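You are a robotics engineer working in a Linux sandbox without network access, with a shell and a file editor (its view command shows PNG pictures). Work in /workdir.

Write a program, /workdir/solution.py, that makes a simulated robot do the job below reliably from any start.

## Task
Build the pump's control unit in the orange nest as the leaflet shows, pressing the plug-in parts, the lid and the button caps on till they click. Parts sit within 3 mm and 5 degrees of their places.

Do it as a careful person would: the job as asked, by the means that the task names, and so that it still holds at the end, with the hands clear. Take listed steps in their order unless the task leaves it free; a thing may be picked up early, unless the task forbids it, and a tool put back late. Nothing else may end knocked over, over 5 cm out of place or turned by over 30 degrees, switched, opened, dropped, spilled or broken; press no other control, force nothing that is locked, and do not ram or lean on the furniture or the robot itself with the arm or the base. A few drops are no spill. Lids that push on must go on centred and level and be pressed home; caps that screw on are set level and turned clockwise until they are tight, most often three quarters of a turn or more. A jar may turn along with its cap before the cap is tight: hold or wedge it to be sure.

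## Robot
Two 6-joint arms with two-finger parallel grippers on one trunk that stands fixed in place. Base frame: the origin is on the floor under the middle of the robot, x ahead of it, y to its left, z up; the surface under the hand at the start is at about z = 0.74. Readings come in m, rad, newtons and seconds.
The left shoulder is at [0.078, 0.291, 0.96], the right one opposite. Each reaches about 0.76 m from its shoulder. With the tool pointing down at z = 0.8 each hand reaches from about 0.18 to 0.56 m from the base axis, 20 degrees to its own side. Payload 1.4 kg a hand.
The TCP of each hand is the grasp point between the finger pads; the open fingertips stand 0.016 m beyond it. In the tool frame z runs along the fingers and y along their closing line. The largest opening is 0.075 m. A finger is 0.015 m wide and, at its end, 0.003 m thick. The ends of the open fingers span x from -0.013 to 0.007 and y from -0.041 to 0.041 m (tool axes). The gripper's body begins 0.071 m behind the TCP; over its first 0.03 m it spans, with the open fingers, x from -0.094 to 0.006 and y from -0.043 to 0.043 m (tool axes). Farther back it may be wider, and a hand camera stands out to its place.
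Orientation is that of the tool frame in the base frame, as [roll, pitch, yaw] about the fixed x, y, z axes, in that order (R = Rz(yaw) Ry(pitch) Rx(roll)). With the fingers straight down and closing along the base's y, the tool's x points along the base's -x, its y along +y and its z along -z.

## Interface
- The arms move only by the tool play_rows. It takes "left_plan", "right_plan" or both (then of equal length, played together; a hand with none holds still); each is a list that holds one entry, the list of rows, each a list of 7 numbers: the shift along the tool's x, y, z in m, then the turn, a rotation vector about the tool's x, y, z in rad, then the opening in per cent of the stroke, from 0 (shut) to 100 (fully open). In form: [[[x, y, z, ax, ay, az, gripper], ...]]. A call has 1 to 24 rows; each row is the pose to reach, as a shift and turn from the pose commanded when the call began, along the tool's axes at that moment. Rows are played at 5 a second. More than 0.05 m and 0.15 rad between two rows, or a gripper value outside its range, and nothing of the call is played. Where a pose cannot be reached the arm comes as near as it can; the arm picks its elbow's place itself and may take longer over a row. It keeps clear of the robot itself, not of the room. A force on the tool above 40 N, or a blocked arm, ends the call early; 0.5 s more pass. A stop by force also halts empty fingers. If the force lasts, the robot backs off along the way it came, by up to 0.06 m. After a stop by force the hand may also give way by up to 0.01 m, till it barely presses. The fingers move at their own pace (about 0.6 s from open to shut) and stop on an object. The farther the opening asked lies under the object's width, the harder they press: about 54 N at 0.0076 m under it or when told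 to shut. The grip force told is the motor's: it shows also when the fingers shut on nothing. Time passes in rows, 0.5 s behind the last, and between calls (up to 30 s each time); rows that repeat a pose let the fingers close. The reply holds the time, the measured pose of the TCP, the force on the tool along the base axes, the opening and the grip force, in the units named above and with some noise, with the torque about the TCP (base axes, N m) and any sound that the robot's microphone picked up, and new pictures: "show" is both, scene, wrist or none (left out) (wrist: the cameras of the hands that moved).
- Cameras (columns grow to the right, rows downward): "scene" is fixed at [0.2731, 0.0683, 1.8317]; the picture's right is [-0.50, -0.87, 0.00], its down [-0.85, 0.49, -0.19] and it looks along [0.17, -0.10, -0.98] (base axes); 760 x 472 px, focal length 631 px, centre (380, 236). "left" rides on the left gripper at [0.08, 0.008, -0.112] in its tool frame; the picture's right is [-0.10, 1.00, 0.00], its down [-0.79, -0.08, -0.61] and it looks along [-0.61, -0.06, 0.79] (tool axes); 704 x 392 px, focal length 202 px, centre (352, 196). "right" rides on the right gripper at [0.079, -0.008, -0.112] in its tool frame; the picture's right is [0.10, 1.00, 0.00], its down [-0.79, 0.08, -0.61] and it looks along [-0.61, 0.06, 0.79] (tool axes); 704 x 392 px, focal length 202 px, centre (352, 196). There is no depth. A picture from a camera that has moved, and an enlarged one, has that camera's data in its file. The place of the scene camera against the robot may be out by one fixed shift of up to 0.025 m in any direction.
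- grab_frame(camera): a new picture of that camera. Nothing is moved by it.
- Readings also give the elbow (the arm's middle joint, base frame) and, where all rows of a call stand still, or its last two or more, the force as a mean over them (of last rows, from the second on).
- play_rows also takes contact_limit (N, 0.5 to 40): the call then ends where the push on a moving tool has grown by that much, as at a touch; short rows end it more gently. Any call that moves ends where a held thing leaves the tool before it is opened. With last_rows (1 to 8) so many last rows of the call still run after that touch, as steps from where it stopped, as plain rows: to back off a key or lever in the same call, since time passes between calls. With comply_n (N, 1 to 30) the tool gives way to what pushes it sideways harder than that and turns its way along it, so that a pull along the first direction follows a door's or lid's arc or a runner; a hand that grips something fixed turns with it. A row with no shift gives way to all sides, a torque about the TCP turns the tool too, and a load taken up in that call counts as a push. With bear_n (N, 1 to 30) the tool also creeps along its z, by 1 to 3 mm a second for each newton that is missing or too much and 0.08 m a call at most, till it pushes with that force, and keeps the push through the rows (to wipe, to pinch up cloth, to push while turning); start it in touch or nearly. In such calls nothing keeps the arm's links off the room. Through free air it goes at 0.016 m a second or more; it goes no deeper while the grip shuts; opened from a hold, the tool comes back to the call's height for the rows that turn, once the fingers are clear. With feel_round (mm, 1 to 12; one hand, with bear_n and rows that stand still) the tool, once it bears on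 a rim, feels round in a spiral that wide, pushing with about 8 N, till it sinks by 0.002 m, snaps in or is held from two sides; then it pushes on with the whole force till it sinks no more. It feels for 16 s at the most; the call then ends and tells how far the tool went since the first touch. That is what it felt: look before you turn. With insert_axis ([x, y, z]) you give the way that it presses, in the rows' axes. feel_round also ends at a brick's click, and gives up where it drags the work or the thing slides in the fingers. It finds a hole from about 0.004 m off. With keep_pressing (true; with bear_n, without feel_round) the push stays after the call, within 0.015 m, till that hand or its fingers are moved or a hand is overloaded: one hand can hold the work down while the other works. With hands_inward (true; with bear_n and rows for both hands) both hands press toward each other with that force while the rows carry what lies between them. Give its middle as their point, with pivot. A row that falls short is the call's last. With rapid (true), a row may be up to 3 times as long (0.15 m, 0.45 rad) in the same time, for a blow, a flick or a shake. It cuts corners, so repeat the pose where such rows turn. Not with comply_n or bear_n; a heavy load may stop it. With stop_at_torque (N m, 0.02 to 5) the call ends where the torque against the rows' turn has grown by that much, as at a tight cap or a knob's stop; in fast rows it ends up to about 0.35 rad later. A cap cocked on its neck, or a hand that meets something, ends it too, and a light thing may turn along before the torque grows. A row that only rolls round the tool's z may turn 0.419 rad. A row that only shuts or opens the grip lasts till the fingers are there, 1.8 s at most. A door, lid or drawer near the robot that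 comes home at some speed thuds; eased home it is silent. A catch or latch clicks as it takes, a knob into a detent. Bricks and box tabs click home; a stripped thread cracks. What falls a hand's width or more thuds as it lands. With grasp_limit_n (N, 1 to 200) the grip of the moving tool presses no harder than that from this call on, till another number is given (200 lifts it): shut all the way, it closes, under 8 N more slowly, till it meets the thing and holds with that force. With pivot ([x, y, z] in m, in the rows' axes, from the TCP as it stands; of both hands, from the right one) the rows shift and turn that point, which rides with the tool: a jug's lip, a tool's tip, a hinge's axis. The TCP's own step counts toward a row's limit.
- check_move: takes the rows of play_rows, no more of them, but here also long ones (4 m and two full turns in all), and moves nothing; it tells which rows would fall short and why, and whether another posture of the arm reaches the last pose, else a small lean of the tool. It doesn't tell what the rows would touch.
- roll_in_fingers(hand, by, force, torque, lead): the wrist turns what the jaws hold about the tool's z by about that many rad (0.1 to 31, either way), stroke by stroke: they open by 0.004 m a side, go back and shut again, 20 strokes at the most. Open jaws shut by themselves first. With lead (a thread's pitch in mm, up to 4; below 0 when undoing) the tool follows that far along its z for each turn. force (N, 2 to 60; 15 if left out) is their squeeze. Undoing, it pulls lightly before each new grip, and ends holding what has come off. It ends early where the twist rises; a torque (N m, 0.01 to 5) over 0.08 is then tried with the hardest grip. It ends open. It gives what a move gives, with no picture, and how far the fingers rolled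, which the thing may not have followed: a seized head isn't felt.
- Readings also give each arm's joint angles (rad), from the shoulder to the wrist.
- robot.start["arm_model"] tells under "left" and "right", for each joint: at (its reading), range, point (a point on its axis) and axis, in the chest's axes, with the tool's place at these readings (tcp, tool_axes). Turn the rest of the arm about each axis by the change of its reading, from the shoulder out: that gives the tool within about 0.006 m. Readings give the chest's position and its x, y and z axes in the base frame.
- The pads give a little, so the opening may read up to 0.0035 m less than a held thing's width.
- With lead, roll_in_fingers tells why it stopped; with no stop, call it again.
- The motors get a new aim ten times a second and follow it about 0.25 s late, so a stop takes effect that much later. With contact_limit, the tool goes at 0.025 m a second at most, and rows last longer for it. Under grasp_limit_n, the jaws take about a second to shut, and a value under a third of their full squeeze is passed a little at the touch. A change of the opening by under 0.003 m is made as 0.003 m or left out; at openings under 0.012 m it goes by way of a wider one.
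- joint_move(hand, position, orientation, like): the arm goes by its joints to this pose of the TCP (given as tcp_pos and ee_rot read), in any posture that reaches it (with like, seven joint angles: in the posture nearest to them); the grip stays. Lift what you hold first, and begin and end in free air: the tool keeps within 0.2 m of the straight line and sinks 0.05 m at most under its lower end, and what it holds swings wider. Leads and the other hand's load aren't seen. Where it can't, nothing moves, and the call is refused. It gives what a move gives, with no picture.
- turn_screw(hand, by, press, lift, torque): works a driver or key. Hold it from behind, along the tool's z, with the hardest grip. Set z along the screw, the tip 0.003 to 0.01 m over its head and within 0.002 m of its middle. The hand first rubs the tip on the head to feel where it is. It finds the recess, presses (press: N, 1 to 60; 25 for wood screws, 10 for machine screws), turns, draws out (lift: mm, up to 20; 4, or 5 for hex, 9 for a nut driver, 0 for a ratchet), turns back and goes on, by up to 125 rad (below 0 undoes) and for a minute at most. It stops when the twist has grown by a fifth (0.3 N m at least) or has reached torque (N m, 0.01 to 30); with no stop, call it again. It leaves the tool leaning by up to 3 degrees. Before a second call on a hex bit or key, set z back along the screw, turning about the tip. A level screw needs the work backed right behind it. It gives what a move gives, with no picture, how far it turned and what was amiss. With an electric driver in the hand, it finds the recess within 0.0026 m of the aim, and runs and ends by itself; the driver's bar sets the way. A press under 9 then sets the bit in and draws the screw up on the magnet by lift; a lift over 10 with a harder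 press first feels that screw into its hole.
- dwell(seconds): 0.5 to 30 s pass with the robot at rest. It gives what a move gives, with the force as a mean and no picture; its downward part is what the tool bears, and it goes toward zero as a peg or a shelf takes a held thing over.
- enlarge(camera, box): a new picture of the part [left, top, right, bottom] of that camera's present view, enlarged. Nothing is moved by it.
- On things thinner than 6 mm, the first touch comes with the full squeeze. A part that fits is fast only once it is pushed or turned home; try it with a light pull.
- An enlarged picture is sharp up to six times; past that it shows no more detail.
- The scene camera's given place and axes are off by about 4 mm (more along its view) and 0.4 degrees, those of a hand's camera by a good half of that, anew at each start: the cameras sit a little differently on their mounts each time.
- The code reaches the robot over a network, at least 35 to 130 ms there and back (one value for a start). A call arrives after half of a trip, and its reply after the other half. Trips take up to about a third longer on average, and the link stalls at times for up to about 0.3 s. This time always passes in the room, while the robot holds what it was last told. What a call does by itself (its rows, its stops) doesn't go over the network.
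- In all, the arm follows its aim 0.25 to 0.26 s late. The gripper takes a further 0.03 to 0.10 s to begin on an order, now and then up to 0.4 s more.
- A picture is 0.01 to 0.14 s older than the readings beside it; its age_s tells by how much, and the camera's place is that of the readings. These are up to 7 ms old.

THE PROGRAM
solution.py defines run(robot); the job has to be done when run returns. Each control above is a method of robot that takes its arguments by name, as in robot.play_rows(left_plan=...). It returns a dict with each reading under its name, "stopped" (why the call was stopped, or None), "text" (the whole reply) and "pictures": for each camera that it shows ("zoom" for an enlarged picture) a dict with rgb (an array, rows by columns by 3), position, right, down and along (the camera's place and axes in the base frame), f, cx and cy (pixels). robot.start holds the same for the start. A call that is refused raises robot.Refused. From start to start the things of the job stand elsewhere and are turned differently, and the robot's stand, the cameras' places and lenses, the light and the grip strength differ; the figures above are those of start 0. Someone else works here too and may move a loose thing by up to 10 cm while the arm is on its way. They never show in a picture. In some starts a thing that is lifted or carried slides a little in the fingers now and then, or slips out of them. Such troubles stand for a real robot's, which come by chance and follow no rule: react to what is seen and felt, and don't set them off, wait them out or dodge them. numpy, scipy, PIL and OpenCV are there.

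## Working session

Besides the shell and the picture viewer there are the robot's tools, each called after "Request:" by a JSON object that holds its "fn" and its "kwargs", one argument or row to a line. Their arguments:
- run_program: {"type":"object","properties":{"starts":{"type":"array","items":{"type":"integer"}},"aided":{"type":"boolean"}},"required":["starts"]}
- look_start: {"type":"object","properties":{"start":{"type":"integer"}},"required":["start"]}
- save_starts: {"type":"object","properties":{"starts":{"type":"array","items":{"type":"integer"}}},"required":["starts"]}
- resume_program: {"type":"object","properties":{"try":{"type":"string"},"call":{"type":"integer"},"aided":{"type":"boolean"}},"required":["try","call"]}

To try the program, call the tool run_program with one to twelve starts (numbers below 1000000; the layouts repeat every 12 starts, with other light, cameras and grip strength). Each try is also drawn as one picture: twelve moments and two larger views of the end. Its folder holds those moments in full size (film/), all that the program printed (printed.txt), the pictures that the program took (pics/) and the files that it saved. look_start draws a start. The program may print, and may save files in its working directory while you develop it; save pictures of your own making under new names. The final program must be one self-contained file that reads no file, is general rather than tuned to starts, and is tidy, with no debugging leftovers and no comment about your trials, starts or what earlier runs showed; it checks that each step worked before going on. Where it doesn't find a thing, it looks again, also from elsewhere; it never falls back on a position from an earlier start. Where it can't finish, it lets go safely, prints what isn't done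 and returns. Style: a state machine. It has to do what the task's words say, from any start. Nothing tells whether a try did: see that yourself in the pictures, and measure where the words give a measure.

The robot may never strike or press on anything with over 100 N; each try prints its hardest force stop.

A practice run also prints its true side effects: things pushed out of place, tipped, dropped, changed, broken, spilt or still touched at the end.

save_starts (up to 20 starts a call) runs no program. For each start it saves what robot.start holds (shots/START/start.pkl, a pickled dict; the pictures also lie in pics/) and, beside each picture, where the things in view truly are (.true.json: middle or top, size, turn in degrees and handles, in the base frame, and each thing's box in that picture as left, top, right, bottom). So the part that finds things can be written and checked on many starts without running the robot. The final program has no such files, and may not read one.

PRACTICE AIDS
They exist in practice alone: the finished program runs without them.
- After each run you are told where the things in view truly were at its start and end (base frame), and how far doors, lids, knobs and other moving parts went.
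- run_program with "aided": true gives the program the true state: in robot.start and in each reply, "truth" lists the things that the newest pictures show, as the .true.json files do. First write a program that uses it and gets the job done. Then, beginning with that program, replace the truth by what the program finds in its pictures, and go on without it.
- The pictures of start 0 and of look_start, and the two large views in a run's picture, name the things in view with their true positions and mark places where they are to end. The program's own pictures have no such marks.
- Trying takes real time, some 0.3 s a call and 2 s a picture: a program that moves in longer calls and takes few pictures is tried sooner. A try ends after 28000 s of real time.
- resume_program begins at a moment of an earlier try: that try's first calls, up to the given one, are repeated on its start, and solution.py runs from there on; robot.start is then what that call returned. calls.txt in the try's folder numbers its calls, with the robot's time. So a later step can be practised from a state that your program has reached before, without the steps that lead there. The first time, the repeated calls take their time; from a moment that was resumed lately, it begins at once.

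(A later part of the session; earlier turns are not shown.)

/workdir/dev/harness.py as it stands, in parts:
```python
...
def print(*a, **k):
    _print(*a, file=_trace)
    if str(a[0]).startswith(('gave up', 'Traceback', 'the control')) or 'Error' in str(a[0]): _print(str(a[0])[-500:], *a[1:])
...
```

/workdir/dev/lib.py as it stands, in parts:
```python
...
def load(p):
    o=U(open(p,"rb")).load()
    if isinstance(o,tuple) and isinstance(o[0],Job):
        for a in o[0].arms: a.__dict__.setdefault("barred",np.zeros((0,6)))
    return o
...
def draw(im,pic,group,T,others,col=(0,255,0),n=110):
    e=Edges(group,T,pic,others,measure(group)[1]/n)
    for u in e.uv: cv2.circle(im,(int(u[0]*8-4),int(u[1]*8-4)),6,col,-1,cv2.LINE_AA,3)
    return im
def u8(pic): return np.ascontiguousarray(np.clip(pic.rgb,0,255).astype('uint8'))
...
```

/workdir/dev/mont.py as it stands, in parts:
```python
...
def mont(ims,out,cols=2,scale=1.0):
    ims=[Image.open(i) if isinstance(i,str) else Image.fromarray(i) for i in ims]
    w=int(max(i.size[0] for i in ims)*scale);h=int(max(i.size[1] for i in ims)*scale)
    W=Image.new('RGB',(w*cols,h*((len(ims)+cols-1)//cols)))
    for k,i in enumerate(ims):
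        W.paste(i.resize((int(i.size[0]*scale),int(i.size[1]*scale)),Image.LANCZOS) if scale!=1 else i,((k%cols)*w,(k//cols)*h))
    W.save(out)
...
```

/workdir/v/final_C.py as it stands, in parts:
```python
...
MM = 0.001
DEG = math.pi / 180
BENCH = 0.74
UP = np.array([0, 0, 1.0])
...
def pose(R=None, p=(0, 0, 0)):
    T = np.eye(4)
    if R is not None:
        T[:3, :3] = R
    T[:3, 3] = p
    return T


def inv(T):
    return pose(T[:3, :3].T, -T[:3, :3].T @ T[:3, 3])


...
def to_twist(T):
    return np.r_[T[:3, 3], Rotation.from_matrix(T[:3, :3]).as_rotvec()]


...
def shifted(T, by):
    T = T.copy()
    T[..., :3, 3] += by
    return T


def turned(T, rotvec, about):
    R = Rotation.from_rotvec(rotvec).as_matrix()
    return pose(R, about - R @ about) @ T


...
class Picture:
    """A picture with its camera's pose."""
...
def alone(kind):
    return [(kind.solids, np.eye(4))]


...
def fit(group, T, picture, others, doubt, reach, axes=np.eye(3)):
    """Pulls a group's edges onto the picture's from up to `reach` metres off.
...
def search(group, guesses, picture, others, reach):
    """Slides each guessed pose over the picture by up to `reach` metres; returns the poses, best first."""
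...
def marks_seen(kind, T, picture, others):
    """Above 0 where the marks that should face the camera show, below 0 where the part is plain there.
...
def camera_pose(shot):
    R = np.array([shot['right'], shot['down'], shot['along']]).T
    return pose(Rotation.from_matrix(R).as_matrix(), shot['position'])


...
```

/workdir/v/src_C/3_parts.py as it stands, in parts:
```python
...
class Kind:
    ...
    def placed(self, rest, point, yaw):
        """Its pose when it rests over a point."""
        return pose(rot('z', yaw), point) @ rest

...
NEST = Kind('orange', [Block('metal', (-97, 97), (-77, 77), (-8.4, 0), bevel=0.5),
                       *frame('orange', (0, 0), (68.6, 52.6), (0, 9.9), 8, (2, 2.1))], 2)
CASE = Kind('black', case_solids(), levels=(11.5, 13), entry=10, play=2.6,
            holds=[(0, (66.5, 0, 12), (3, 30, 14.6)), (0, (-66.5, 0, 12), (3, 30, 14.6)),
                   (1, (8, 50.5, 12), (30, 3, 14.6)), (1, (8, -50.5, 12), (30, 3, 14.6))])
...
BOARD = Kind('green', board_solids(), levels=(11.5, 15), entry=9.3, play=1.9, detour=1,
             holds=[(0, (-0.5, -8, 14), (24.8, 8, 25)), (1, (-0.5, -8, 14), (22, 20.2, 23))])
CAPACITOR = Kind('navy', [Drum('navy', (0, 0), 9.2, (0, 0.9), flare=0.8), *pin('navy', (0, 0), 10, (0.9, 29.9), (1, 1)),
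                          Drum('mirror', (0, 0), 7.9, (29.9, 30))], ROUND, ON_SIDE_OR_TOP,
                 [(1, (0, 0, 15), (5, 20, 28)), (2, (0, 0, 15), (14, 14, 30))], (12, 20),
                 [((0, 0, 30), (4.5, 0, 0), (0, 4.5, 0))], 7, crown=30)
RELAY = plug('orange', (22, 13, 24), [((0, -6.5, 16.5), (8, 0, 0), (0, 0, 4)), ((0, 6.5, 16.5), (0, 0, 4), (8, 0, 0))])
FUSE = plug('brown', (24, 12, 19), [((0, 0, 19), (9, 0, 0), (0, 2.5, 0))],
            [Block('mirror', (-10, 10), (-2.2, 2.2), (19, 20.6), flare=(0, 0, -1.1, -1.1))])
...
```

```bash
cd /workdir && cat src/4_vision.py; cat dev/harness.py | head -120
```

```text
# ---------------------------------------------------------------- pictures

BENCH_COLOUR = np.array(LOOKS['bench'][0], np.float32)
TONES = np.array([(0.45, 0.45, 0.45), (1, 0, -1), (-1.4, 2.8, -1.4)], np.float32).T

# Hue, its tolerance (degrees) and the least saturation of the coloured parts.
HUES = {'orange': (22, 9, 0.3), 'green': (138, 35, 0.2), 'yellow': (51, 8, 0.68), 'red': (358, 10, 0.35),
        'brown': (14, 13, 0.22), 'navy': (228, 16, 0.4), 'blue': (194, 16, 0.3)}


class Picture:
    """A picture with its camera's pose."""

    def __init__(self, rgb, T, f, cx, cy):
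        self.rgb, self.T, self.f = rgb, T, f
        self.centre = np.array([cx, cy], float)
        self.size = np.array(rgb.shape[1::-1])
        self.eye = T[:3, 3]

    def project(self, points):
        p = (points - self.eye) @ self.T[:3, :3]
        return self.centre + self.f * p[..., :2] / np.maximum(p[..., 2:], 1e-3)

    def rays(self, uv):
        flat = (np.atleast_2d(uv) - self.centre) / self.f
        return unit(np.c_[flat, np.ones(len(flat))] @ self.T[:3, :3].T)

    def contains(self, uv, margin=2):
        return ((uv > margin) & (uv < self.size - margin)).all(-1)

    def grain(self, points):
        """Metres to a pixel at these points."""
        return np.maximum((points - self.eye) @ self.T[:3, 2], 0.02) / self.f

    def sample(self, uv):
        return cv2.remap(self.rgb, (uv - 0.5).astype(np.float32), None, cv2.INTER_LINEAR,
                         borderMode=cv2.BORDER_REPLICATE)

    def reduced(self, by):
        if by <= 1:
            return self
        w, h = self.size // by
        rgb = cv2.resize(self.rgb[:h * by, :w * by], (w, h), interpolation=cv2.INTER_AREA)
        return Picture(rgb, self.T, self.f / by, *(self.centre / by))

    def covered(self, bodies):
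        """The pixels that these bodies fill, with a margin."""
        mask = np.zeros(self.rgb.shape[:2], np.uint8)
        for solids, T in bodies:
            for solid in solids:
                corners = apply(T, solid.corners)
                if self.grain(corners).min() > 0.02 / self.f:
                    cv2.fillConvexPoly(mask, cv2.convexHull(self.project(corners).astype(np.int32)), 1)
        return cv2.dilate(mask, np.ones((7, 7), np.uint8))


def tone(rgb):
    """Brightness, warmth and greenness. The last two count more, since shadows and glare change them less."""
    return np.log(rgb + 15.0) @ TONES


def shade(colour, normal):
    """The colour that a face is expected to have."""
    up = np.where(normal.any(1), np.clip(normal[:, 2], 0, 1), 1)[:, None]
    return TOPS[colour] * up + SIDES[colour] * (1 - up)


def likeness(rgb, colour):
    """How much each pixel looks like a colour, from 0 to 1."""
    hue, saturation, value = cv2.split(cv2.cvtColor(rgb, cv2.COLOR_RGB2HSV))
    if colour == 'black':
        return np.maximum(ramp(saturation, 0.28, 0.18) * ramp(value, 150, 115), ramp(value, 60, 42))
    if colour == 'white':
        return ramp(saturation, 0.25, 0.15) * ramp(value, 130, 175)
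    if colour == 'mirror':
        return np.maximum(ramp(saturation, 0.33, 0.22), ramp(value, 100, 70))
    middle, tolerance, least = HUES[colour]
    like = ramp(np.abs((hue - middle + 180) % 360 - 180), tolerance + 4, tolerance - 2)
    glare = 0.3 * ramp(value, 200, 240) * (colour == 'yellow')
    like *= ramp(saturation + glare, least - 0.07, least + 0.07)
    if colour in ('orange', 'brown'):
        like *= ramp(value + 200 * saturation, *((260, 300) if colour == 'orange' else (310, 270)))
    return like


def stripes(rgb):
    """How finely striped a picture is at each pixel, from 0 to 1."""
    grey, patch = np.log(rgb[..., 1] + 15), np.ones((5, 5), np.uint8)
    depth = cv2.morphologyEx(grey, cv2.MORPH_CLOSE, patch) - cv2.morphologyEx(grey, cv2.MORPH_OPEN, patch)
    return ramp(cv2.medianBlur(depth, 5), 0.08, 0.3)


def resemblance(kind, picture):
    """How much each pixel looks like a part, from 0 to 1."""
    if kind is SINK:
        return np.maximum(stripes(picture.rgb), likeness(picture.rgb, 'white'))
    return likeness(picture.rgb, kind.colour)


def strangeness(kind, picture, bodies):
    """Like resemblance, but only where the known bodies don't explain it. White on bright metal shows as a blemish."""
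    v, u = np.nonzero(picture.covered(bodies))
    _, normal, hit = cast(bodies, picture.eye, picture.rays(np.c_[u, v] + 0.5))
    lit_and_shaded = (shade(hit, normal) * np.array([1, 0.6])[:, None, None]).astype(np.float32)
    alike, plate = np.zeros((2, *picture.rgb.shape[:2]), np.float32)
    alike[v, u] = likeness(lit_and_shaded, 'white' if kind is SINK else kind.colour).max(0) > 0.3
    alike[v, u] += np.isin(hit, [COLOURS.index('hidden'), COLOURS.index('mirror')])
    plate[v, u] = (hit == COLOURS.index('metal')) & (normal[:, 2] > 0.9) & (kind is WHITE_CAP)
    plate, brightness = cv2.erode(plate, None), tone(picture.rgb)[..., 0]
    usual = cv2.GaussianBlur(brightness * plate, (0, 0), 12) / (cv2.GaussianBlur(plate, (0, 0), 12) + 1e-3)
    blemish = plate * ramp(np.abs(brightness - usual), 0.08, 0.2)
    return resemblance(kind, picture) * (cv2.dilate(alike, None) == 0) + blemish


def spot(kind, picture, like, grid, free=1):
    """Blobs of a part's size in a map of its likeness, over the free ones of a grid of points that it may stand on.

    Returns strengths and points, strongest first."""
    cell = np.linalg.norm(grid[0, 1] - grid[0, 0])
    grid = grid + UP * (kind.hi[2] - kind.lo[2]) * (0.7 if kind is SINK else 0.5)
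    like = cv2.remap(like.astype(np.float32), (picture.project(grid) - 0.5).astype(np.float32), None, cv2.INTER_LINEAR)
    size = kind.radius / cell
    blob = cv2.GaussianBlur(like * free, (0, 0), 0.5 * size)
    far = int(1.8 * size)
    ring = np.zeros((2 * far + 1,) * 2, np.uint8)
    for angle in np.arange(24) * math.pi / 12:
        ring[far + round(far * math.sin(angle)), far + round(far * math.cos(angle))] = 1
    strength = blob - 0.9 * cv2.dilate(blob, ring)
    peaks = (blob == cv2.dilate(blob, np.ones((far, far), np.uint8))) & (strength > 0.03)
    return sorted(zip(strength[peaks], grid[peaks]), key=lambda lead: -lead[0])


# ---------------------------------------------------------------- fitting solids to pictures

class Edges:
    """The edges that a picture should show of a group of bodies at pose T, and the change of colour across each."""

    def __init__(self, group, T, picture, others, step):
        points, tangents = [], []
        for solids, place in group:
            eye = apply(inv(T @ place), picture.eye)
            lines = [piece.outline(eye, step) for solid in solids for piece in (solid, solid.hole) if piece]
            points.append(apply(place, np.concatenate([p for line in lines for p in line[0]])))
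            tangents.append(np.concatenate([t for line in lines for t in line[1]]) @ place[:3, :3].T)
        points, tangents = np.concatenate(points), np.concatenate(tangents)
        once = np.unique(np.round(points / (0.1 * MM) + 0.01), axis=0, return_index=True)[1]
        points, tangents = points[once], tangents[once]
        bevel = max(solid.bevel for solids, _ in group for solid in solids)
        bodies = [(solids, T @ place) for solids, place in group] + others
        world = apply(T, points)
        keep = np.flatnonzero(picture.contains(picture.project(world)))
        sight = world[keep] - picture.eye
        clear = cast(bodies, picture.eye, unit(sight))[0] > np.linalg.norm(sight, axis=1) - 0.6 * MM - 3 * bevel
        keep, sight = keep[clear], sight[clear]
        along = tangents[keep] @ T[:3, :3].T
        across = np.cross(unit(sight), along)
        steep = np.linalg.norm(across, axis=1) > 0.25
        across = unit(across) * (0.3 * MM + 0.5 * bevel)
        (_, normal_a, a), (_, normal_b, b) = (cast(bodies, picture.eye, unit(sight + s * across)) for s in (-1, 1))
        change = tone(shade(b, normal_b)) - tone(shade(a, normal_a))
        hidden = (a == COLOURS.index('hidden')) | (b == COLOURS.index('hidden'))
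        crease = (a == b) & (np.linalg.norm(normal_a - normal_b, axis=1) > 0.5)
        good = steep & ~hidden & (crease | (np.linalg.norm(change, axis=1) > 0.2))
        self.picture, self.points, self.change = picture, points[keep[good]], change[good]
        against_room = unit(sight)[:, 2] > -0.35
        mirroring = (a == COLOURS.index('mirror')) | (b == COLOURS.index('mirror'))
        self.either_way = (crease | against_room | mirroring)[good]
        world = world[keep[good]]
        self.uv = picture.project(world)
        run = unit(picture.project(world + along[good] * 1e-4) - self.uv)
        self.normal = np.c_[-run[:, 1], run[:, 0]]
        towards = picture.project(world + across[good]) - self.uv
        self.normal *= np.sign((self.normal * towards).sum(1))[:, None]

    def find(self, reach):
        """Keeps the best few steps in colour within `reach` pixels across each edge."""
        offsets = np.arange(-reach - 3, reach + 4)
        line = self.uv[:, None] + offsets[None, :, None] * self.normal[:, None]
        run = (self.normal[:, ::-1] * [1, -1])[:, None]
        profile = sum(self.picture.sample(line + k * run) for k in (-1.2, 0, 1.2)) / 3
        slope = np.linalg.norm(profile[:, 3:-1] - profile[:, 1:-3], axis=2)
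        before, here, after = slope[:, :-2], slope[:, 1:-1], slope[:, 2:]
        change = tone(profile[:, 5:-1]) - tone(profile[:, 1:-5])
        size, wanted = np.linalg.norm(change, axis=2), np.linalg.norm(self.change, axis=1)[:, None]
        agree = np.maximum((unit(change) * unit(self.change)[:, None]).sum(2), 0.75 * self.either_way[:, None])
        strength = np.clip((size - 0.06) / (0.05 + 0.35 * wanted), 0, 1) * (0.08 + 0.92 * agree ** 2)
        strength *= (here > before) & (here >= after)
        place = offsets[3:-3] + 0.5 * (before - after) / np.minimum(before + after - 2 * here, -1e-6)
        best = np.argsort(-strength, axis=1)[:, :4]
        self.places = np.take_along_axis(place, best, 1)
        self.strengths = np.take_along_axis(strength, best, 1)

    def misfit(self, T, spread):
        """Distances in pixels to the likeliest steps, their weights, and their rates with T's twist."""
        picture = self.picture
        p = (apply(T, self.points) - picture.eye) @ picture.T[:3, :3]
        uv = picture.centre + picture.f * p[:, :2] / p[:, 2:]
        gaps = self.places - ((uv - self.uv) * self.normal).sum(1)[:, None]
        weights = self.strengths / (1 + (gaps / spread) ** 2) ** 2
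        pick = np.arange(len(p)), weights.argmax(1)
        pull = np.c_[self.normal, -(self.normal * p[:, :2]).sum(1) / p[:, 2]] * picture.f / p[:, 2:]
        pull = pull @ picture.T[:3, :3].T @ T[:3, :3]
        return gaps[pick], weights[pick], np.c_[pull, np.cross(self.points, pull)]


def alone(kind):
    return [(kind.solids, np.eye(4))]


def measure(group):
    """The middle of a group of bodies, and its diagonal."""
    corners = np.concatenate([apply(place, corners_of(solids)) for solids, place in group])
    return (corners.min(0) + corners.max(0)) / 2, np.linalg.norm(np.ptp(corners, axis=0))


def fit(group, T, picture, others, doubt, reach, axes=np.eye(3)):
    """Pulls a group's edges onto the picture's from up to `reach` metres off.

    doubt is how far T may be out: three shifts in mm and three turns in degrees, along `axes`.
    Returns the pose and the share of the expected edges that were found."""
    middle, diagonal = measure(group)
    into = axes.T @ T[:3, :3]
    scale = np.block([[into, into @ np.cross(middle, np.eye(3))], [np.zeros((3, 3)), into]])
    scale /= (np.array(doubt) * np.repeat([MM, DEG], 3))[:, None]
    prior, expected = scale.T @ scale, inv(T)
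    while True:
        last = reach <= MM
        centre = apply(T, middle)
        view = picture.reduced(int(reach / picture.grain(centre) / 7))
        grain = view.grain(centre)
        edges = Edges(group, T, view, others, diagonal / (70 if last else 40))
        if len(edges.points) < 12:
            return T, 0.0
        edges.find(max(3, int(reach / grain + 1)))
        for part in (0.7, 0.5, 0.35, 0.25, 0.25, 0.25):
            spread = max(part * reach / grain, 1.2)
            apart, found, J = edges.misfit(T, spread)
            weight = found * min(1, 30 / len(found)) / (0.25 * spread) ** 2
            pull = J.T @ (apart * weight) - prior @ to_twist(expected @ T)
            T = T @ from_twist(np.linalg.solve(J.T @ (J * weight[:, None]) + prior, pull))
        if last:
            return T, edges.misfit(T, max(0.5 * MM / grain, 1.2))[1].mean()
        reach = max(reach / 2.5, MM)


def fit_part(kind, T, picture, others, doubt, reach, axes=np.eye(3)):
    """Like fit, for one part. The heat sink also fits fairly well a fin too far, so its neighbours are tried."""
    setting = picture, others, doubt, reach, axes
    best = fit(alone(kind), T, *setting)
    for fins in (0.5, -0.5, 1, -1, 1, -1) if kind is SINK and np.linalg.norm(T[:3, 1] @ axes * doubt[:3]) > 2 else ():
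        other = fit(alone(kind), best[0] @ pose(None, (0, fins * FIN_PITCH, 0)), *setting)
        best = other if other[1] > best[1] + 0.01 else best
    return best


def search(group, guesses, picture, others, reach):
    """Slides each guessed pose over the picture by up to `reach` metres; returns the poses, best first."""
    middle, diagonal = measure(group)
    centre = apply(guesses[0], middle)
    picture = picture.reduced(int(min(diagonal / 32, 2.5 * MM) / picture.grain(centre) + 0.5))
    radius = int(reach / picture.grain(centre)) + 1
    image = cv2.GaussianBlur(tone(picture.rgb), (0, 0), 0.8)
    slope = np.concatenate([cv2.Sobel(image, cv2.CV_32F, *d) / 8 for d in ((1, 0), (0, 1))], axis=2)
    slope /= np.sqrt((slope ** 2).sum(2, keepdims=True) + 0.05 ** 2)
    slope = np.pad(slope, ((radius, radius), (radius, radius), (0, 0)))
    width = 2 * radius + 1
    away = np.hypot(*np.mgrid[-radius:radius + 1, -radius:radius + 1]) / radius
    results = []
    for T in guesses:
        edges = Edges(group, T, picture, others, diagonal / 20)
        if len(edges.points) < 8:
            continue
        wanted = (edges.normal[:, :, None] * unit(edges.change)[:, None]).reshape(-1, 6).astype(np.float32)
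        score = sum(slope[v:v + width, u:u + width] @ w for (u, v), w in zip(edges.uv.astype(int), wanted))
        score = score / (len(wanted) + 8) - 0.05 * away ** 2
        v, u = np.unravel_index(score.argmax(), score.shape)
        centre = apply(T, middle)
        ray = picture.rays(picture.project(centre) + [u - radius, v - radius])[0]
        reached = (centre[2] - picture.eye[2]) / ray[2] if ray[2] < -0.3 else np.linalg.norm(centre - picture.eye)
        results.append((score[v, u], shifted(T, picture.eye + reached * ray - centre)))
    return [T for _, T in sorted(results, key=lambda result: -result[0])]


def colour_match(kind, T, picture, others):
    """How well the part's main colour fills its faces in the picture without spilling over the bench round them."""
    uv = picture.project(apply(T, kind.corners))
    low, high, border = uv.min(0), uv.max(0), 0.25 * np.ptp(uv, axis=0).max()
    uv = np.stack(np.meshgrid(*np.linspace(low - border, high + border, 40).T), -1).reshape(-1, 2)
    uv = uv[picture.contains(uv)]
    if not len(uv):
        return 0.0
    rays = picture.rays(uv)
    (reach, _, colour), blocked = cast([(kind.solids, T)], picture.eye, rays), cast(others, picture.eye, rays)[0]
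    coloured = colour == COLOURS.index(kind.colour)
    mine = coloured & (reach < blocked)
    like = likeness(picture.sample(uv[None]), kind.colour)[0]
    spilt = like[np.isinf(reach) & np.isinf(blocked)].sum()
    return like[mine].sum() / (max(mine.sum(), 0.7 * coloured.sum()) + 1 + spilt)


def plausibility(kind, T, picture, others):
    """0 if the part would be inside something else, even a little nearer to the camera; else its colour match."""
    core = (kind.lo + kind.hi) / 2 + np.array(list(itertools.product((-0.32, 0, 0.32), repeat=3))) * (kind.hi - kind.lo)
    core = apply(T, core) + 3 * MM * unit(picture.eye - T[:3, 3])
    gaps = [solid.distance(apply(inv(place), core)) for solids, place in others for solid in solids]
    buried = not kind.large and (np.min(gaps, axis=0) < 0.5 * MM).sum() > 3
    return 0.0 if buried else colour_match(kind, T, picture, others)


def marks_seen(kind, T, picture, others):
    """Above 0 where the marks that should face the camera show, below 0 where the part is plain there.

    The capacitor's is a bare metal end, a cap's a dark hole, the others' are lettering."""
    evidence = 0.0
    a, b = np.meshgrid(*[np.linspace(-1, 1, 40)] * 2)
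    for middle, u, v in kind.marks:
        points = apply(T, middle + np.outer(a, u) + np.outer(b, v))
        sight = points - picture.eye
        uv = picture.project(points)
        seen = picture.contains(uv) & (cast(others, picture.eye, unit(sight))[0] > np.linalg.norm(sight, axis=1))
        if seen.mean() > 0.6 and unit(sight.mean(0)) @ T[:3, :3] @ unit(np.cross(u, v)) < -0.3:
            brightness, warmth, _ = tone(picture.sample(uv[seen][None])[0]).T
            slope, out = np.c_[a.ravel(), b.ravel(), np.ones(a.size)][seen], np.hypot(a, b).ravel()[seen]
            if kind is CAPACITOR:
                pattern = ramp(warmth.mean(), -0.25, -0.08)
            elif kind.round:
                rim, centre = np.percentile(brightness[out > 1.15], 35), np.percentile(brightness[out < 0.7], 25)
                pattern = ramp(rim - centre, 0.1, 0.28)
            else:
                brightness -= slope @ np.linalg.lstsq(slope, brightness, rcond=None)[0]
                pattern = ramp(np.ptp(np.percentile(brightness, (3, 97))), 0.2, 0.38)
            evidence += 2 * pattern - 1
    return evidence


def recognise(kind, point, picture, others, reach, doubt=(20, 20, 3, 1, 1, 20), tilts=np.zeros((1, 3))):
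    """Tries every rest, heading and tilt of a part that lies near a point; returns its pose and a score from 0 to 1."""
    step, more = (7.5 if kind.radius > 0.03 else 15) * DEG, 1 + (len(tilts) > 1)
    guesses = [kind.placed(rest, point, yaw) for rest in kind.rests for yaw in kind.headings(rest, step)]
    guesses = [turned(T, tilt, apply(T, kind.middle)) for T in guesses for tilt in tilts]
    found = search(alone(kind), guesses, picture, others, reach)[:(4 if kind.large else 24) * more ** 2]
    runners_up = sorted(found[5 * more:], key=lambda T: -plausibility(kind, T, picture, others))
    best = (-1, guesses[0], 0.0)
    for T in found[:5 * more] + runners_up[:5 * more]:
        T, share = fit_part(kind, T, picture, others, doubt, (7 if kind.large else 2.5) * MM)
        match = plausibility(kind, T, picture, others)
        merit = share * (match > 0) + 0.4 * match + 0.08 * marks_seen(kind, T, picture, others)
        best = max(best, (merit, T, share * ramp(match, 0.1, 0.35)), key=lambda option: option[0])
    return best[1:]


# ================= development harness (not part of the final program)
import pickle, os, time, traceback, sys
np.set_printoptions(precision=2, suppress=True, linewidth=200)
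_print = print
_trace = open('trace.txt', 'w', buffering=1)
def print(*a, **k):
    _print(*a, file=_trace)
    if str(a[0]).startswith(('gave up', 'Traceback', 'the control')) or 'Error' in str(a[0]): _print(str(a[0])[-500:], *a[1:])
DEV = dict(n=0, calls=0, state='', truth={}, t0=time.time(), clock=0, log=[])
LIMIT, PART_LIMIT = globals().get('LIMIT', 2600), globals().get('PART_LIMIT', 600)
def report(job, what, target):
    off = to_twist(inv(target) @ job.held())
    print('  ', what, np.round(off[:3] / MM, 2), np.round(off[3:] / DEG, 2), 'snap' in job.arm.heard)
class Spy:
    def __init__(self, robot):
        self._r = robot; self.start = robot.start; self.Refused = robot.Refused
    def __getattr__(self, name):
        f = getattr(self._r, name)
        def call(**kw):
            DEV['calls'] += 1
            r = f(**kw)
            DEV['clock'] = r.get('clock', DEV['clock'])
            for t in r.get('truth', []) or []:
                DEV['truth'].setdefault(t['name'], []).append((DEV['calls'], t))
            extra = [l for l in r['text'].split('\n') if not l.startswith(('left', 'right', 'chest', 'clock', 'stops so far'))]
            if name in ('play_rows', 'joint_move') and extra: print('      >', DEV['calls'], ' | '.join(extra)[:300])
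            DEV['log'].append((DEV['calls'], name, kw, {k: v for k, v in r.items() if k not in ('pictures', 'text')}))
            return r
        return call
_fit = fit
FITS = []
def fit(group, T, picture, others, doubt, reach, axes=np.eye(3)):
    out = _fit(group, T, picture, others, doubt, reach, axes)
    FITS.append((picture, group, T, others, doubt, reach, axes, out, sys._getframe(2 if sys._getframe(1).f_code.co_name == 'fit_part' else 1).f_code.co_name))
    return out
_develop = Arm.develop
def flush():
    if not FITS: return
    pics = {}
    for f in FITS: pics.setdefault(id(f[0]), []).append(f)
    for fs in pics.values():
        p = fs[0][0]; q = Picture(np.clip(p.rgb, 0, 255).astype('uint8'), p.T, p.f, *p.centre)
        pickle.dump((q, [f[1:] for f in fs]), open(f'fit_{getattr(p, "call", 0):04d}_{DEV["state"]}.pkl', 'wb'))
        best = {}
        for f in fs:
            key = (f[8], f[1][-1][0][0].colour)
            best[key] = max(best.get(key, 0), f[7][1])
        print('      fit', getattr(p, 'call', 0), ' '.join(f'{k[0]}/{k[1]}={v:.2f}' for k, v in best.items()))
    FITS.clear()
def develop(self, shot):
    flush()
    p = _develop(self, shot); p.call = DEV['calls']
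    if shot['f'] < 210: pickle.dump((Picture(np.clip(p.rgb, 0, 255).astype('uint8'), p.T, p.f, *p.centre), self.fingers()), open(f'wide_{p.call:04d}.pkl', 'wb'))
    return p
Arm.develop = develop
def dump_state(job, state):
    r = job.robot; job.robot = None
    for a in job.arms: a.robot = None
    class P(pickle.Pickler):
        def persistent_id(self, o):
            if isinstance(o, Kind): return next(k for k, v in globals().items() if v is o and k.isupper())
    P(open(f'state_{DEV["calls"]:04d}.pkl', 'wb')).dump((job, state.__name__, DEV['calls'], {h: {**r.start['pictures'][h]} for h in SIDE}))
    job.robot = r
    for a in job.arms: a.robot = r
def load_state(path):
    class U(pickle.Unpickler):
        def persistent_load(self, k): return globals()[k]
        def find_class(self, m, n): return globals()[n] if n in globals() and isinstance(globals()[n], type) else super().find_class(m, n)
    return U(open(path, 'rb')).load()
def traced(f):
    @functools.wraps(f)
    def g(job):
        flush(); DEV['state'] = f.__name__
        if f.__name__ != 'choose': dump_state(job, f)
        print(f'[{DEV["calls"]} {DEV["clock"]:.0f}s {time.time() - DEV["t0"]:.0f}r] {f.__name__} {job.part.name if job.part else ""}', flush=True)
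        if STOP and f.__name__ == 'plan' and job.part.name == STOP: raise GiveUp('dev stop')
        if DEV['clock'] > LIMIT: raise GiveUp('end')
        if f.__name__ in ('plan', 'align') and DEV['clock'] - DEV.setdefault('t_' + job.part.name, DEV['clock']) > PART_LIMIT: raise GiveUp('dev cap ' + job.part.name)
        out = f(job)
        if f.__name__ in ('plan', 'replan') and job.step and job.step.target is not None:
            s = job.step; a = s.arm
            def d(T): return f'{(T[:3,3]*1000).round().astype(int)} tilt {math.degrees(math.acos(min(1,-T[2,2])))*np.sign(-T[2,0]):.0f} q {np.degrees(a.joints(T)).round().astype(int)}'
            print(f'      {a.hand} w={s.width*1000:.0f} {d(s.source@s.grip)} -> {"SEAT" if s.final else "bench up=%.1f" % s.target[2,2]} {d(s.target@s.grip)}')
        if f.__name__ == 'calibrate':
            for a in job.arms: print('      ', a.hand, np.degrees(a.offsets), to_twist(a.mount @ inv(camera_mount(a.side))) * 1000)
            e = np.array([to_twist(inv(job.nest) @ a.tool(q) @ a.mount @ s) for a, q, s in job.sightings])
            print('       nest', job.nest[:3, 3] * 1000, round(math.degrees(math.atan2(job.nest[1, 0], job.nest[0, 0])), 1), len(e), 'rms', e[:, :3].std(0) * 1000, np.degrees(e[:, 3:].std(0)))
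        return out
    return g
for _n in STATES:
    if hasattr(Job, _n): setattr(Job, _n, traced(getattr(Job, _n)))
_run = run
def run(robot):
    import types
    m = sys.modules.setdefault(Job.__module__, types.ModuleType(Job.__module__)); m.__dict__.update({k: v for k, v in globals().items() if isinstance(v, type)})
    spy = Spy(robot)
    try:
        if RESUME:
            job, name, DEV['calls'], pics = load_state(RESUME)
            spy.start = {**robot.start, 'pictures': pics}; job.robot = spy
            for a in job.arms: a.robot = spy
            state = getattr(job, name)
        else: job = Job(spy); state = job.prepare
        for _ in range(3):
            try: job.run(state); break
            except GiveUp as e:
                print('gave up:', e)
                if str(e) in ('dev stop', 'end') or job.part is None or job.part.kind.large: break
                job.give_up(e); job.in_hand = None; job.part.place = inv(job.nest) @ job.seat(job.nest); job.stops = 0; state = job.choose
    except Exception:
        print(traceback.format_exc()[-1500:])
    flush()
    pickle.dump((DEV['log'], DEV['truth']), open('log.pkl', 'wb'))
    sys.stdout.flush()
```

```bash
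cd /workdir && cat dev/lib.py | head -60; grep -n "FUSE\b" src/*.py | head; grep -n "def develop" -A16 src/5_arm.py; grep -n "LEAFLET" -A16 src/2_*.py src/3_*.py | head -40
```

```text
import sys,pickle,glob,os
sys.path.insert(0,'/workdir');sys.path.insert(0,'/workdir/dev')
import core
from core import *
from mont import mont
np.set_printoptions(precision=2,suppress=True,linewidth=200)
class U(pickle.Unpickler):
    def persistent_load(self,k): return getattr(core,k)
    def find_class(self,m,n):
        o=getattr(core,n,None)
        return o if isinstance(o,type) and o.__module__=='core' else super().find_class(m,n)
def load(p):
    o=U(open(p,"rb")).load()
    if isinstance(o,tuple) and isinstance(o[0],Job):
        for a in o[0].arms: a.__dict__.setdefault("barred",np.zeros((0,6)))
    return o
def fl(p): return Picture(p.rgb.astype(np.float32),p.T,p.f,*p.centre)
def rundir(r): return glob.glob(f'/workdir/runs/{r}*')[0] if '_' not in r else '/workdir/runs/'+r
def fitfile(r,c): return glob.glob(f'{rundir(r)}/fit_{int(c):04d}_*.pkl')[0]
def draw(im,pic,group,T,others,col=(0,255,0),n=110):
    e=Edges(group,T,pic,others,measure(group)[1]/n)
    for u in e.uv: cv2.circle(im,(int(u[0]*8-4),int(u[1]*8-4)),6,col,-1,cv2.LINE_AA,3)
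    return im
def u8(pic): return np.ascontiguousarray(np.clip(pic.rgb,0,255).astype('uint8'))
def overlay(path,raw=False):
    pic,fs=load(path);im=u8(pic);best={}
    for f in fs:
        k=(f[7],f[0][-1][0][0].colour)
        if k not in best or f[6][1]>=best[k][6][1]: best[k]=f
    txt=os.path.basename(path)[4:-4]
    for (k,f),c in zip(best.items(),[(0,255,0),(255,0,255),(0,255,255),(255,255,0)]*3):
        if not raw: draw(im,pic,f[0],f[6][0],f[2],c)
        txt+=f' {k[0]}={f[6][1]:.2f}'
    cv2.putText(im,txt,(4,14),0,0.45,(255,255,255),1,cv2.LINE_AA)
    return im
if __name__=='__main__':
    # lib.py RUN CALL[r] ...
    ims=[]
    r=sys.argv[1]
    for a in sys.argv[2:]:
        if '_' in a: r=a;continue
        if a[0]=='w': ims.append(u8(load(f'{rundir(r)}/wide_{int(a[1:]):04d}.pkl')[0]))
        else: ims.append(overlay(fitfile(r,a.rstrip('r')),a.endswith('r')))
    mont(ims,'/workdir/v/o.png',2 if len(ims)<=6 else 3,1.0 if len(ims)<=6 else 0.8)
src/3_parts.py:128:FUSE = plug('brown', (24, 12, 19), [((0, 0, 19), (9, 0, 0), (0, 2.5, 0))],
src/3_parts.py:143:    ('fuse carrier', FUSE, 'board', (35.5, 12, 1.8)),
215:    def develop(self, shot):
216-        self.q = joints_for(self.side, camera_pose(shot) @ inv(camera_mount(self.side)))
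217-        return Picture(shot['rgb'] * self.gain, self.tool() @ self.mount, shot['f'], shot['cx'], shot['cy'])
218-
219-    def frame(self):
220-        return self.develop(self.robot.grab_frame(camera=self.hand)['pictures'][self.hand])
221-
222-    def zoom(self, points, margin):
223-        """An enlarged picture round these points."""
224-        shot = self.robot.start['pictures'][self.hand]
225-        whole = Picture(shot['rgb'], self.tool() @ self.mount, shot['f'], shot['cx'], shot['cy'])
226-        uv, pad = whole.project(points), margin / whole.grain(points)[:, None]
227-        low, high = (uv - pad).min(0), (uv + pad).max(0)
228-        size = whole.size * np.clip(((high - low) / whole.size).max(), 1 / 6, 1)
229-        corner = np.clip((low + high - size) / 2, 0, whole.size - size)
230-        box = [int(round(v)) for v in (*corner, *(corner + size))]
231-        return self.develop(self.robot.enlarge(camera=self.hand, box=box)['pictures']['zoom'])
src/3_parts.py:137:LEAFLET = (
src/3_parts.py-138-    ('case', CASE, 'nest', (0, 0, 0)),
src/3_parts.py-139-    ('heat sink', SINK, 'case', (-52, 0, 3.4)),
src/3_parts.py-140-    ('board', BOARD, 'case', (10.5, 0, 8.2)),
src/3_parts.py-141-    ('capacitor', CAPACITOR, 'board', (33.5, -27, 1.8)),
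src/3_parts.py-142-    ('relay', RELAY, 'board', (-24.5, -34, 1.8)),
src/3_parts.py-143-    ('fuse carrier', FUSE, 'board', (35.5, 12, 1.8)),
src/3_parts.py-144-    ('display', DISPLAY, 'board', (-12.5, 28, 1.8)),
src/3_parts.py-145-    ('lid', LID, 'case', (0, 0, 14)),
src/3_parts.py-146-    ('red cap', RED_CAP, 'lid', (-45, -20, 35.2)),
src/3_parts.py-147-    ('yellow cap', YELLOW_CAP, 'lid', (-15, -20, 35.2)),
src/3_parts.py-148-    ('first white cap', WHITE_CAP, 'lid', (15, -20, 35.2)),
src/3_parts.py-149-    ('second white cap', WHITE_CAP, 'lid', (45, -20, 35.2)),
src/3_parts.py-150-)
```

```bash
cd /workdir && sed -n 95,135p src/3_parts.py; cat > dev/t37.py <<'E'
from lib import *
import json
from PIL import Image
R='/workdir/runs/035_start106/pics/'
def pic(n):
    j=json.load(open(R+f'{n}_zoom.json')); rgb=np.array(Image.open(R+f'{n}_zoom.png').convert('RGB')).astype(np.float32)
    T=np.eye(4);T[:3,:3]=np.c_[j['right'],j['down'],j['along']];T[:3,3]=j['position']
    u,_,v=np.linalg.svd(T[:3,:3]);T[:3,:3]=u@v
    return Picture(rgb,T,j['f'],j['cx'],j['cy'])
case=np.eye(4);board=pose(None,np.array((10.5,0,8.2))*MM)
group=alone(NEST)+[(CASE.solids,case),(BOARD.solids,board)]
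inner=[(CAPACITOR.solids,board@pose(None,np.array((33.5,-27,1.8))*MM)),(RELAY.solids,board@pose(None,np.array((-24.5,-34,1.8))*MM))]
p=pic(430)
best=(0,None)
for yaw in (-90,):
  for dz in (-0.03,-0.015,0,0.015,0.03):
    N=NEST.placed(NEST.rests[0],(0.52,0.10,BENCH+dz),yaw*DEG)
    for g in search(group,[turned(N,UP*a*DEG,N[:3,3]) for a in (-6,-3,0,3,6)],p,[],0.05)[:2]:
        T,s=fit(group,g,p,[(a,g@b) for a,b in inner],(15,15,15,4,4,4),8*MM)
        T,s=fit(group,T,p,[(a,T@b) for a,b in inner],(15,15,15,4,4,4),3*MM)
        if s>best[0]:best=(s,T)
print(best[0]);N=best[1]
seat=N@board@pose(None,np.array((35.5,12,1.8))*MM)
others=[(a,N@b) for a,b in group+inner]
kind=FUSE;print(kind.play,kind.entry)
doubt=np.r_[0.3*kind.play,0.3*kind.play,2,1,1,1]
ims=[]
for dz in np.linspace(0,kind.entry,4):
    T,s=fit(alone(kind),shifted(seat,dz*N[:3,2]),p,others,doubt,2*MM)
    off=to_twist(inv(seat)@T);print(dz,off[:3]/MM,off[3:]/DEG,s)
    ims.append(draw(u8(p),p,alone(kind),T,others)[90:290,250:450].repeat(3,0).repeat(3,1))
other=T@turned(np.eye(4),(0,math.pi,0),kind.middle)
print(marks_seen(kind,seat,p,others),marks_seen(kind,other,p,others))
mont(ims,'/workdir/v/o.png',2,0.8)
E
cd dev && python3 t37.py
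```

```text
    return solids + [piece for x in (-45, -15, 15, 45) for piece in pin('white', (x, -20), 3.55, (35, 43), (0.9, 1.3))]


def display_solids():
    solids = [Block('black', (-16, 16), (-5.9, 5.9), (0, 23), bevel=0.5),
              Block('white', (-19.9, 19.9), (-10.9, 10.9), (23, 33.7)),
              Block('black', (-19.9, 19.9), (-10.9, 10.9), (33.7, 33.85))]
    segments = [(0, y, 4.1, 0.95) for y in (-7.57, 0, 7.57)]
    segments += [(x, y, 0.87, 3) for x in (-4.83, 4.83) for y in (-3.75, 3.75)]
    return solids + [Block('white', (digit + x - w, digit + x + w), (y - h, y + h), (33.85, 33.9))
                     for digit in (-8.05, 8.05) for x, y, w, h in segments]


def sink_solids():
    fins = [Block('mirror', (-7, 7), (y - 0.95, y + 0.95), (0, 32)) for y in np.linspace(-29.05, 29.05, 11)]
    return [Block('mirror', (-2, 2), (-30, 30), (0, 32))] + fins


NEST = Kind('orange', [Block('metal', (-97, 97), (-77, 77), (-8.4, 0), bevel=0.5),
                       *frame('orange', (0, 0), (68.6, 52.6), (0, 9.9), 8, (2, 2.1))], 2)
CASE = Kind('black', case_solids(), levels=(11.5, 13), entry=10, play=2.6,
            holds=[(0, (66.5, 0, 12), (3, 30, 14.6)), (0, (-66.5, 0, 12), (3, 30, 14.6)),
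                   (1, (8, 50.5, 12), (30, 3, 14.6)), (1, (8, -50.5, 12), (30, 3, 14.6))])
FIN_PITCH = 5.81 * MM
SINK = Kind('mirror', sink_solids(), 2, (('y', 90),), levels=(19, 23), entry=9.1,
            holds=[(0, (0, 0, 16), (14, 30, 32), 1.5), (1, (0, 0, 16), (14, 60, 32))])
BOARD = Kind('green', board_solids(), levels=(11.5, 15), entry=9.3, play=1.9, detour=1,
             holds=[(0, (-0.5, -8, 14), (24.8, 8, 25)), (1, (-0.5, -8, 14), (22, 20.2, 23))])
CAPACITOR = Kind('navy', [Drum('navy', (0, 0), 9.2, (0, 0.9), flare=0.8), *pin('navy', (0, 0), 10, (0.9, 29.9), (1, 1)),
                          Drum('mirror', (0, 0), 7.9, (29.9, 30))], ROUND, ON_SIDE_OR_TOP,
                 [(1, (0, 0, 15), (5, 20, 28)), (2, (0, 0, 15), (14, 14, 30))], (12, 20),
                 [((0, 0, 30), (4.5, 0, 0), (0, 4.5, 0))], 7, crown=30)
RELAY = plug('orange', (22, 13, 24), [((0, -6.5, 16.5), (8, 0, 0), (0, 0, 4)), ((0, 6.5, 16.5), (0, 0, 4), (8, 0, 0))])
FUSE = plug('brown', (24, 12, 19), [((0, 0, 19), (9, 0, 0), (0, 2.5, 0))],
            [Block('mirror', (-10, 10), (-2.2, 2.2), (19, 20.6), flare=(0, 0, -1.1, -1.1))])
DISPLAY = Kind('black', display_solids(), 2, (('x', 77.5), ('y', 80), ('x', 180)), levels=(16, 22), entry=7, crown=34,
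               holds=[(0, (0, 0, 28.4), (40, 22, 10.8)), (1, (0, 0, 28.4), (24, 22, 10.8))])
LID = Kind('blue', lid_solids(), levels=(35.5, 37), entry=6, play=1.6, detour=-2.5, crown=35,
           holds=[(0, (-2, 25, 40.5), (48, 24, 11)), (1, (0, 28, 40.5), (30, 30, 11))])
RED_CAP, YELLOW_CAP, WHITE_CAP = map(button_cap, ('red', 'yellow', 'white'))

0.4628853890819429
1.2 0.007
0.0 [ 0.75 -0.15  1.11] [ 0.1  -1.85 -0.13] 0.5961798168938577
0.0023333333333333335 [ 0.66 -0.08  1.58] [ 0.4  -1.3   0.05] 0.6008001515930266
0.004666666666666667 [ 0.21 -0.2   5.86] [ 0.46  2.66 -0.17] 0.6167236594315669
0.007 [ 0.86 -0.23  7.91] [ 0.59 -1.46 -0.37] 0.5430154741554305
1.0 0.0
```

View /workdir/v/o.png

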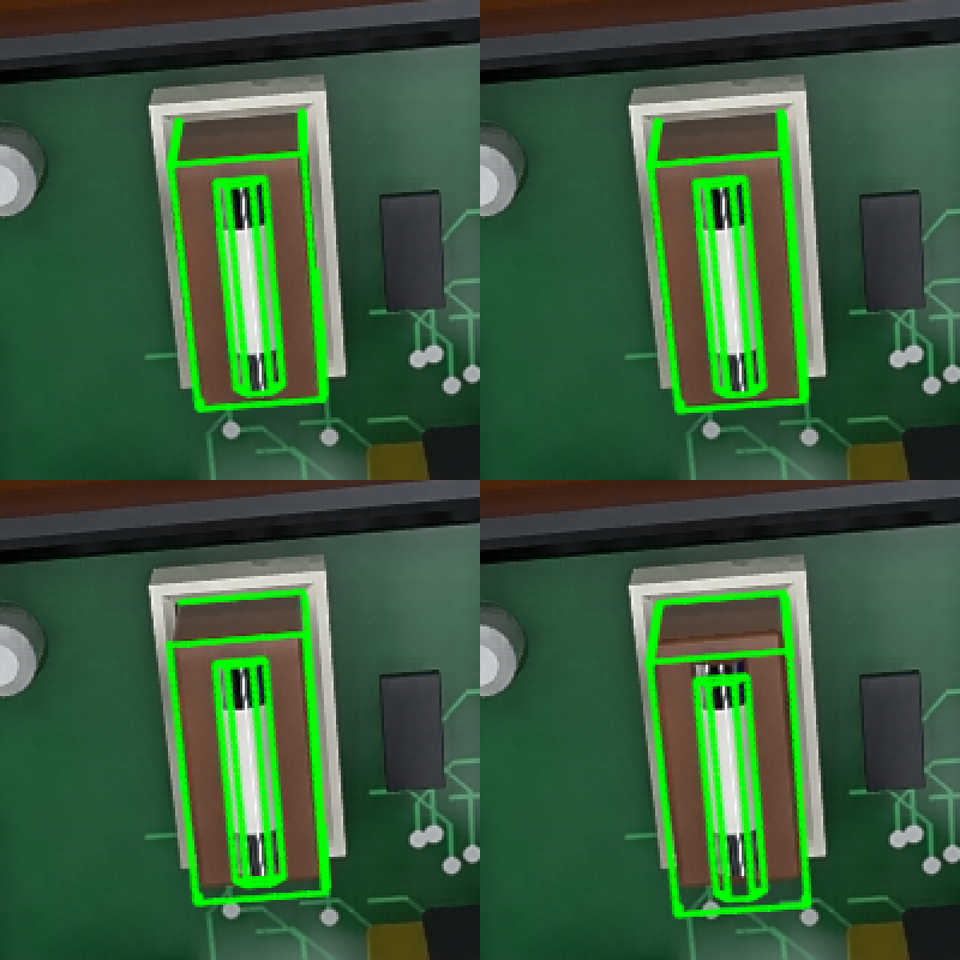

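```bash
cd /workdir && python3 - <<'E'
import re,glob,collections,numpy as np
rows=collections.defaultdict(list)
for f in sorted(glob.glob('runs/0[23]*_start*/trace.txt')):
    if int(f[5:8])<24: continue
    for l in open(f):
        m=re.match(r'(.*): check \[(.*?)\] \[(.*?)\] ([\d.]+) (True|False)',l)
        if m:
            o=[float(x) for x in m[2].split()]
            rows[m[1],m[5]].append((o[2],float(m[4]),f[5:-10]))
for k,v in sorted(rows.items()):
    z=np.array([x[0] for x in v]);s=np.array([x[1] for x in v])
    print(k,len(v),'z',np.percentile(z,[0,50,95,100]).round(1),'share',np.percentile(s,[0,5,50]).round(2),[(x[0],x[2]) for x in v if x[0]>2.5][:6])
E
```

```text
('board', 'False') 70 z [0.1 0.6 0.8 0.9] share [0.43 0.46 0.52] []
('capacitor', 'True') 70 z [-1.2 -0.2  0.4  1. ] share [0.55 0.6  0.66] []
('case', 'False') 72 z [-0.2  0.5  0.7  0.7] share [0.42 0.55 0.64] []
('display', 'False') 2 z [1.4 1.6 1.7 1.7] share [0.65 0.65 0.66] []
('display', 'True') 68 z [-0.7  0.7  2.   2.3] share [0.34 0.48 0.58] []
('first white cap', 'False') 4 z [-4.  -2.3  0.6  1. ] share [0.12 0.14 0.28] []
('first white cap', 'True') 58 z [0.6 1.2 1.9 2.2] share [0.7  0.71 0.77] []
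('fuse carrier', 'True') 71 z [-1.1  0.6  3.7  6.6] share [0.52 0.57 0.62] [(5.25, '026_start58'), (5.81, '026_start59'), (3.15, '027_start60'), (2.53, '027_start67'), (6.55, '027_start70'), (2.77, '028_start74')]
('heat sink', 'False') 72 z [-0.8 -0.2  0.1  5.8] share [0.56 0.59 0.71] [(5.82, '024_start29'), (4.89, '028_start77')]
('lid', 'False') 4 z [1.  6.5 7.7 7.8] share [0.2  0.2  0.24] [(7.65, '024_start29'), (5.29, '024_start30'), (7.76, '024_start32')]
('lid', 'True') 66 z [-2.8  0.2  0.5  2.7] share [0.14 0.66 0.76] [(2.67, '028_start80')]
('red cap', 'False') 2 z [-3.3 -1.   1.   1.2] share [0.17 0.19 0.42] []
('red cap', 'True') 65 z [0.5 1.2 1.7 1.9] share [0.6  0.63 0.68] []
('relay', 'False') 2 z [-0.6  0.8  2.   2.1] share [0.69 0.69 0.72] []
('relay', 'True') 69 z [-1.   0.7  1.9  2.5] share [0.53 0.63 0.75] [(2.51, '033_start55')]
('second white cap', 'False') 4 z [-2.7  2.1  2.2  2.2] share [0.22 0.26 0.57] []
('second white cap', 'True') 64 z [0.8 1.3 2.4 3.2] share [0.67 0.71 0.76] [(3.17, '024_start27'), (2.86, '024_start27'), (2.72, '024_start27')]
('yellow cap', 'False') 3 z [-2.6  1.7  6.8  7.4] share [0.15 0.17 0.37] [(7.35, '024_start33')]
('yellow cap', 'True') 61 z [0.6 1.2 1.7 2.1] share [0.69 0.71 0.75] []
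```

```bash
cd /workdir && cat > dev/inside.py <<'E'
# for each try of a run: the last close-up that shows the green board widely (before the lid is on)
import sys,glob,cv2,numpy as np,json
from PIL import Image,ImageDraw
run=sys.argv[1]
W,H=528,294
ds=sorted(glob.glob(f'/workdir/runs/{run}_start*'),key=lambda d:int(d.split('start')[1]))
out=Image.new('RGB',(3*W,H*((len(ds)+2)//3)))
for i,d in enumerate(ds):
    fs=sorted(glob.glob(d+'/pics/*.png'),key=lambda f:int(f.split('/')[-1].split('_')[0]))
    good=[]
    for f in fs:
        if 'zoom' not in f: continue
        im=cv2.imread(f);h,s,v=cv2.split(cv2.cvtColor(im,cv2.COLOR_BGR2HSV))
        g=((abs(h.astype(int)*2-138)<30)&(s>60)&(v>40)).mean()
        b=((abs(h.astype(int)*2-196)<12)&(s>90)&(v>90)).mean()
        if g>0.04 and b<0.03: good.append(f)
    f=good[-int(sys.argv[2]) if len(sys.argv)>2 else -1]
    p=Image.open(f).convert('RGB').resize((W,H));out.paste(p,(i%3*W,i//3*H))
    ImageDraw.Draw(out).text((i%3*W+3,i//3*H+3),d.split('_')[-1]+' '+f.split('/')[-1],fill=(255,255,0))
out.save('/workdir/v/o.png')
E
python3 dev/inside.py 035
```

```text
(no output)
```

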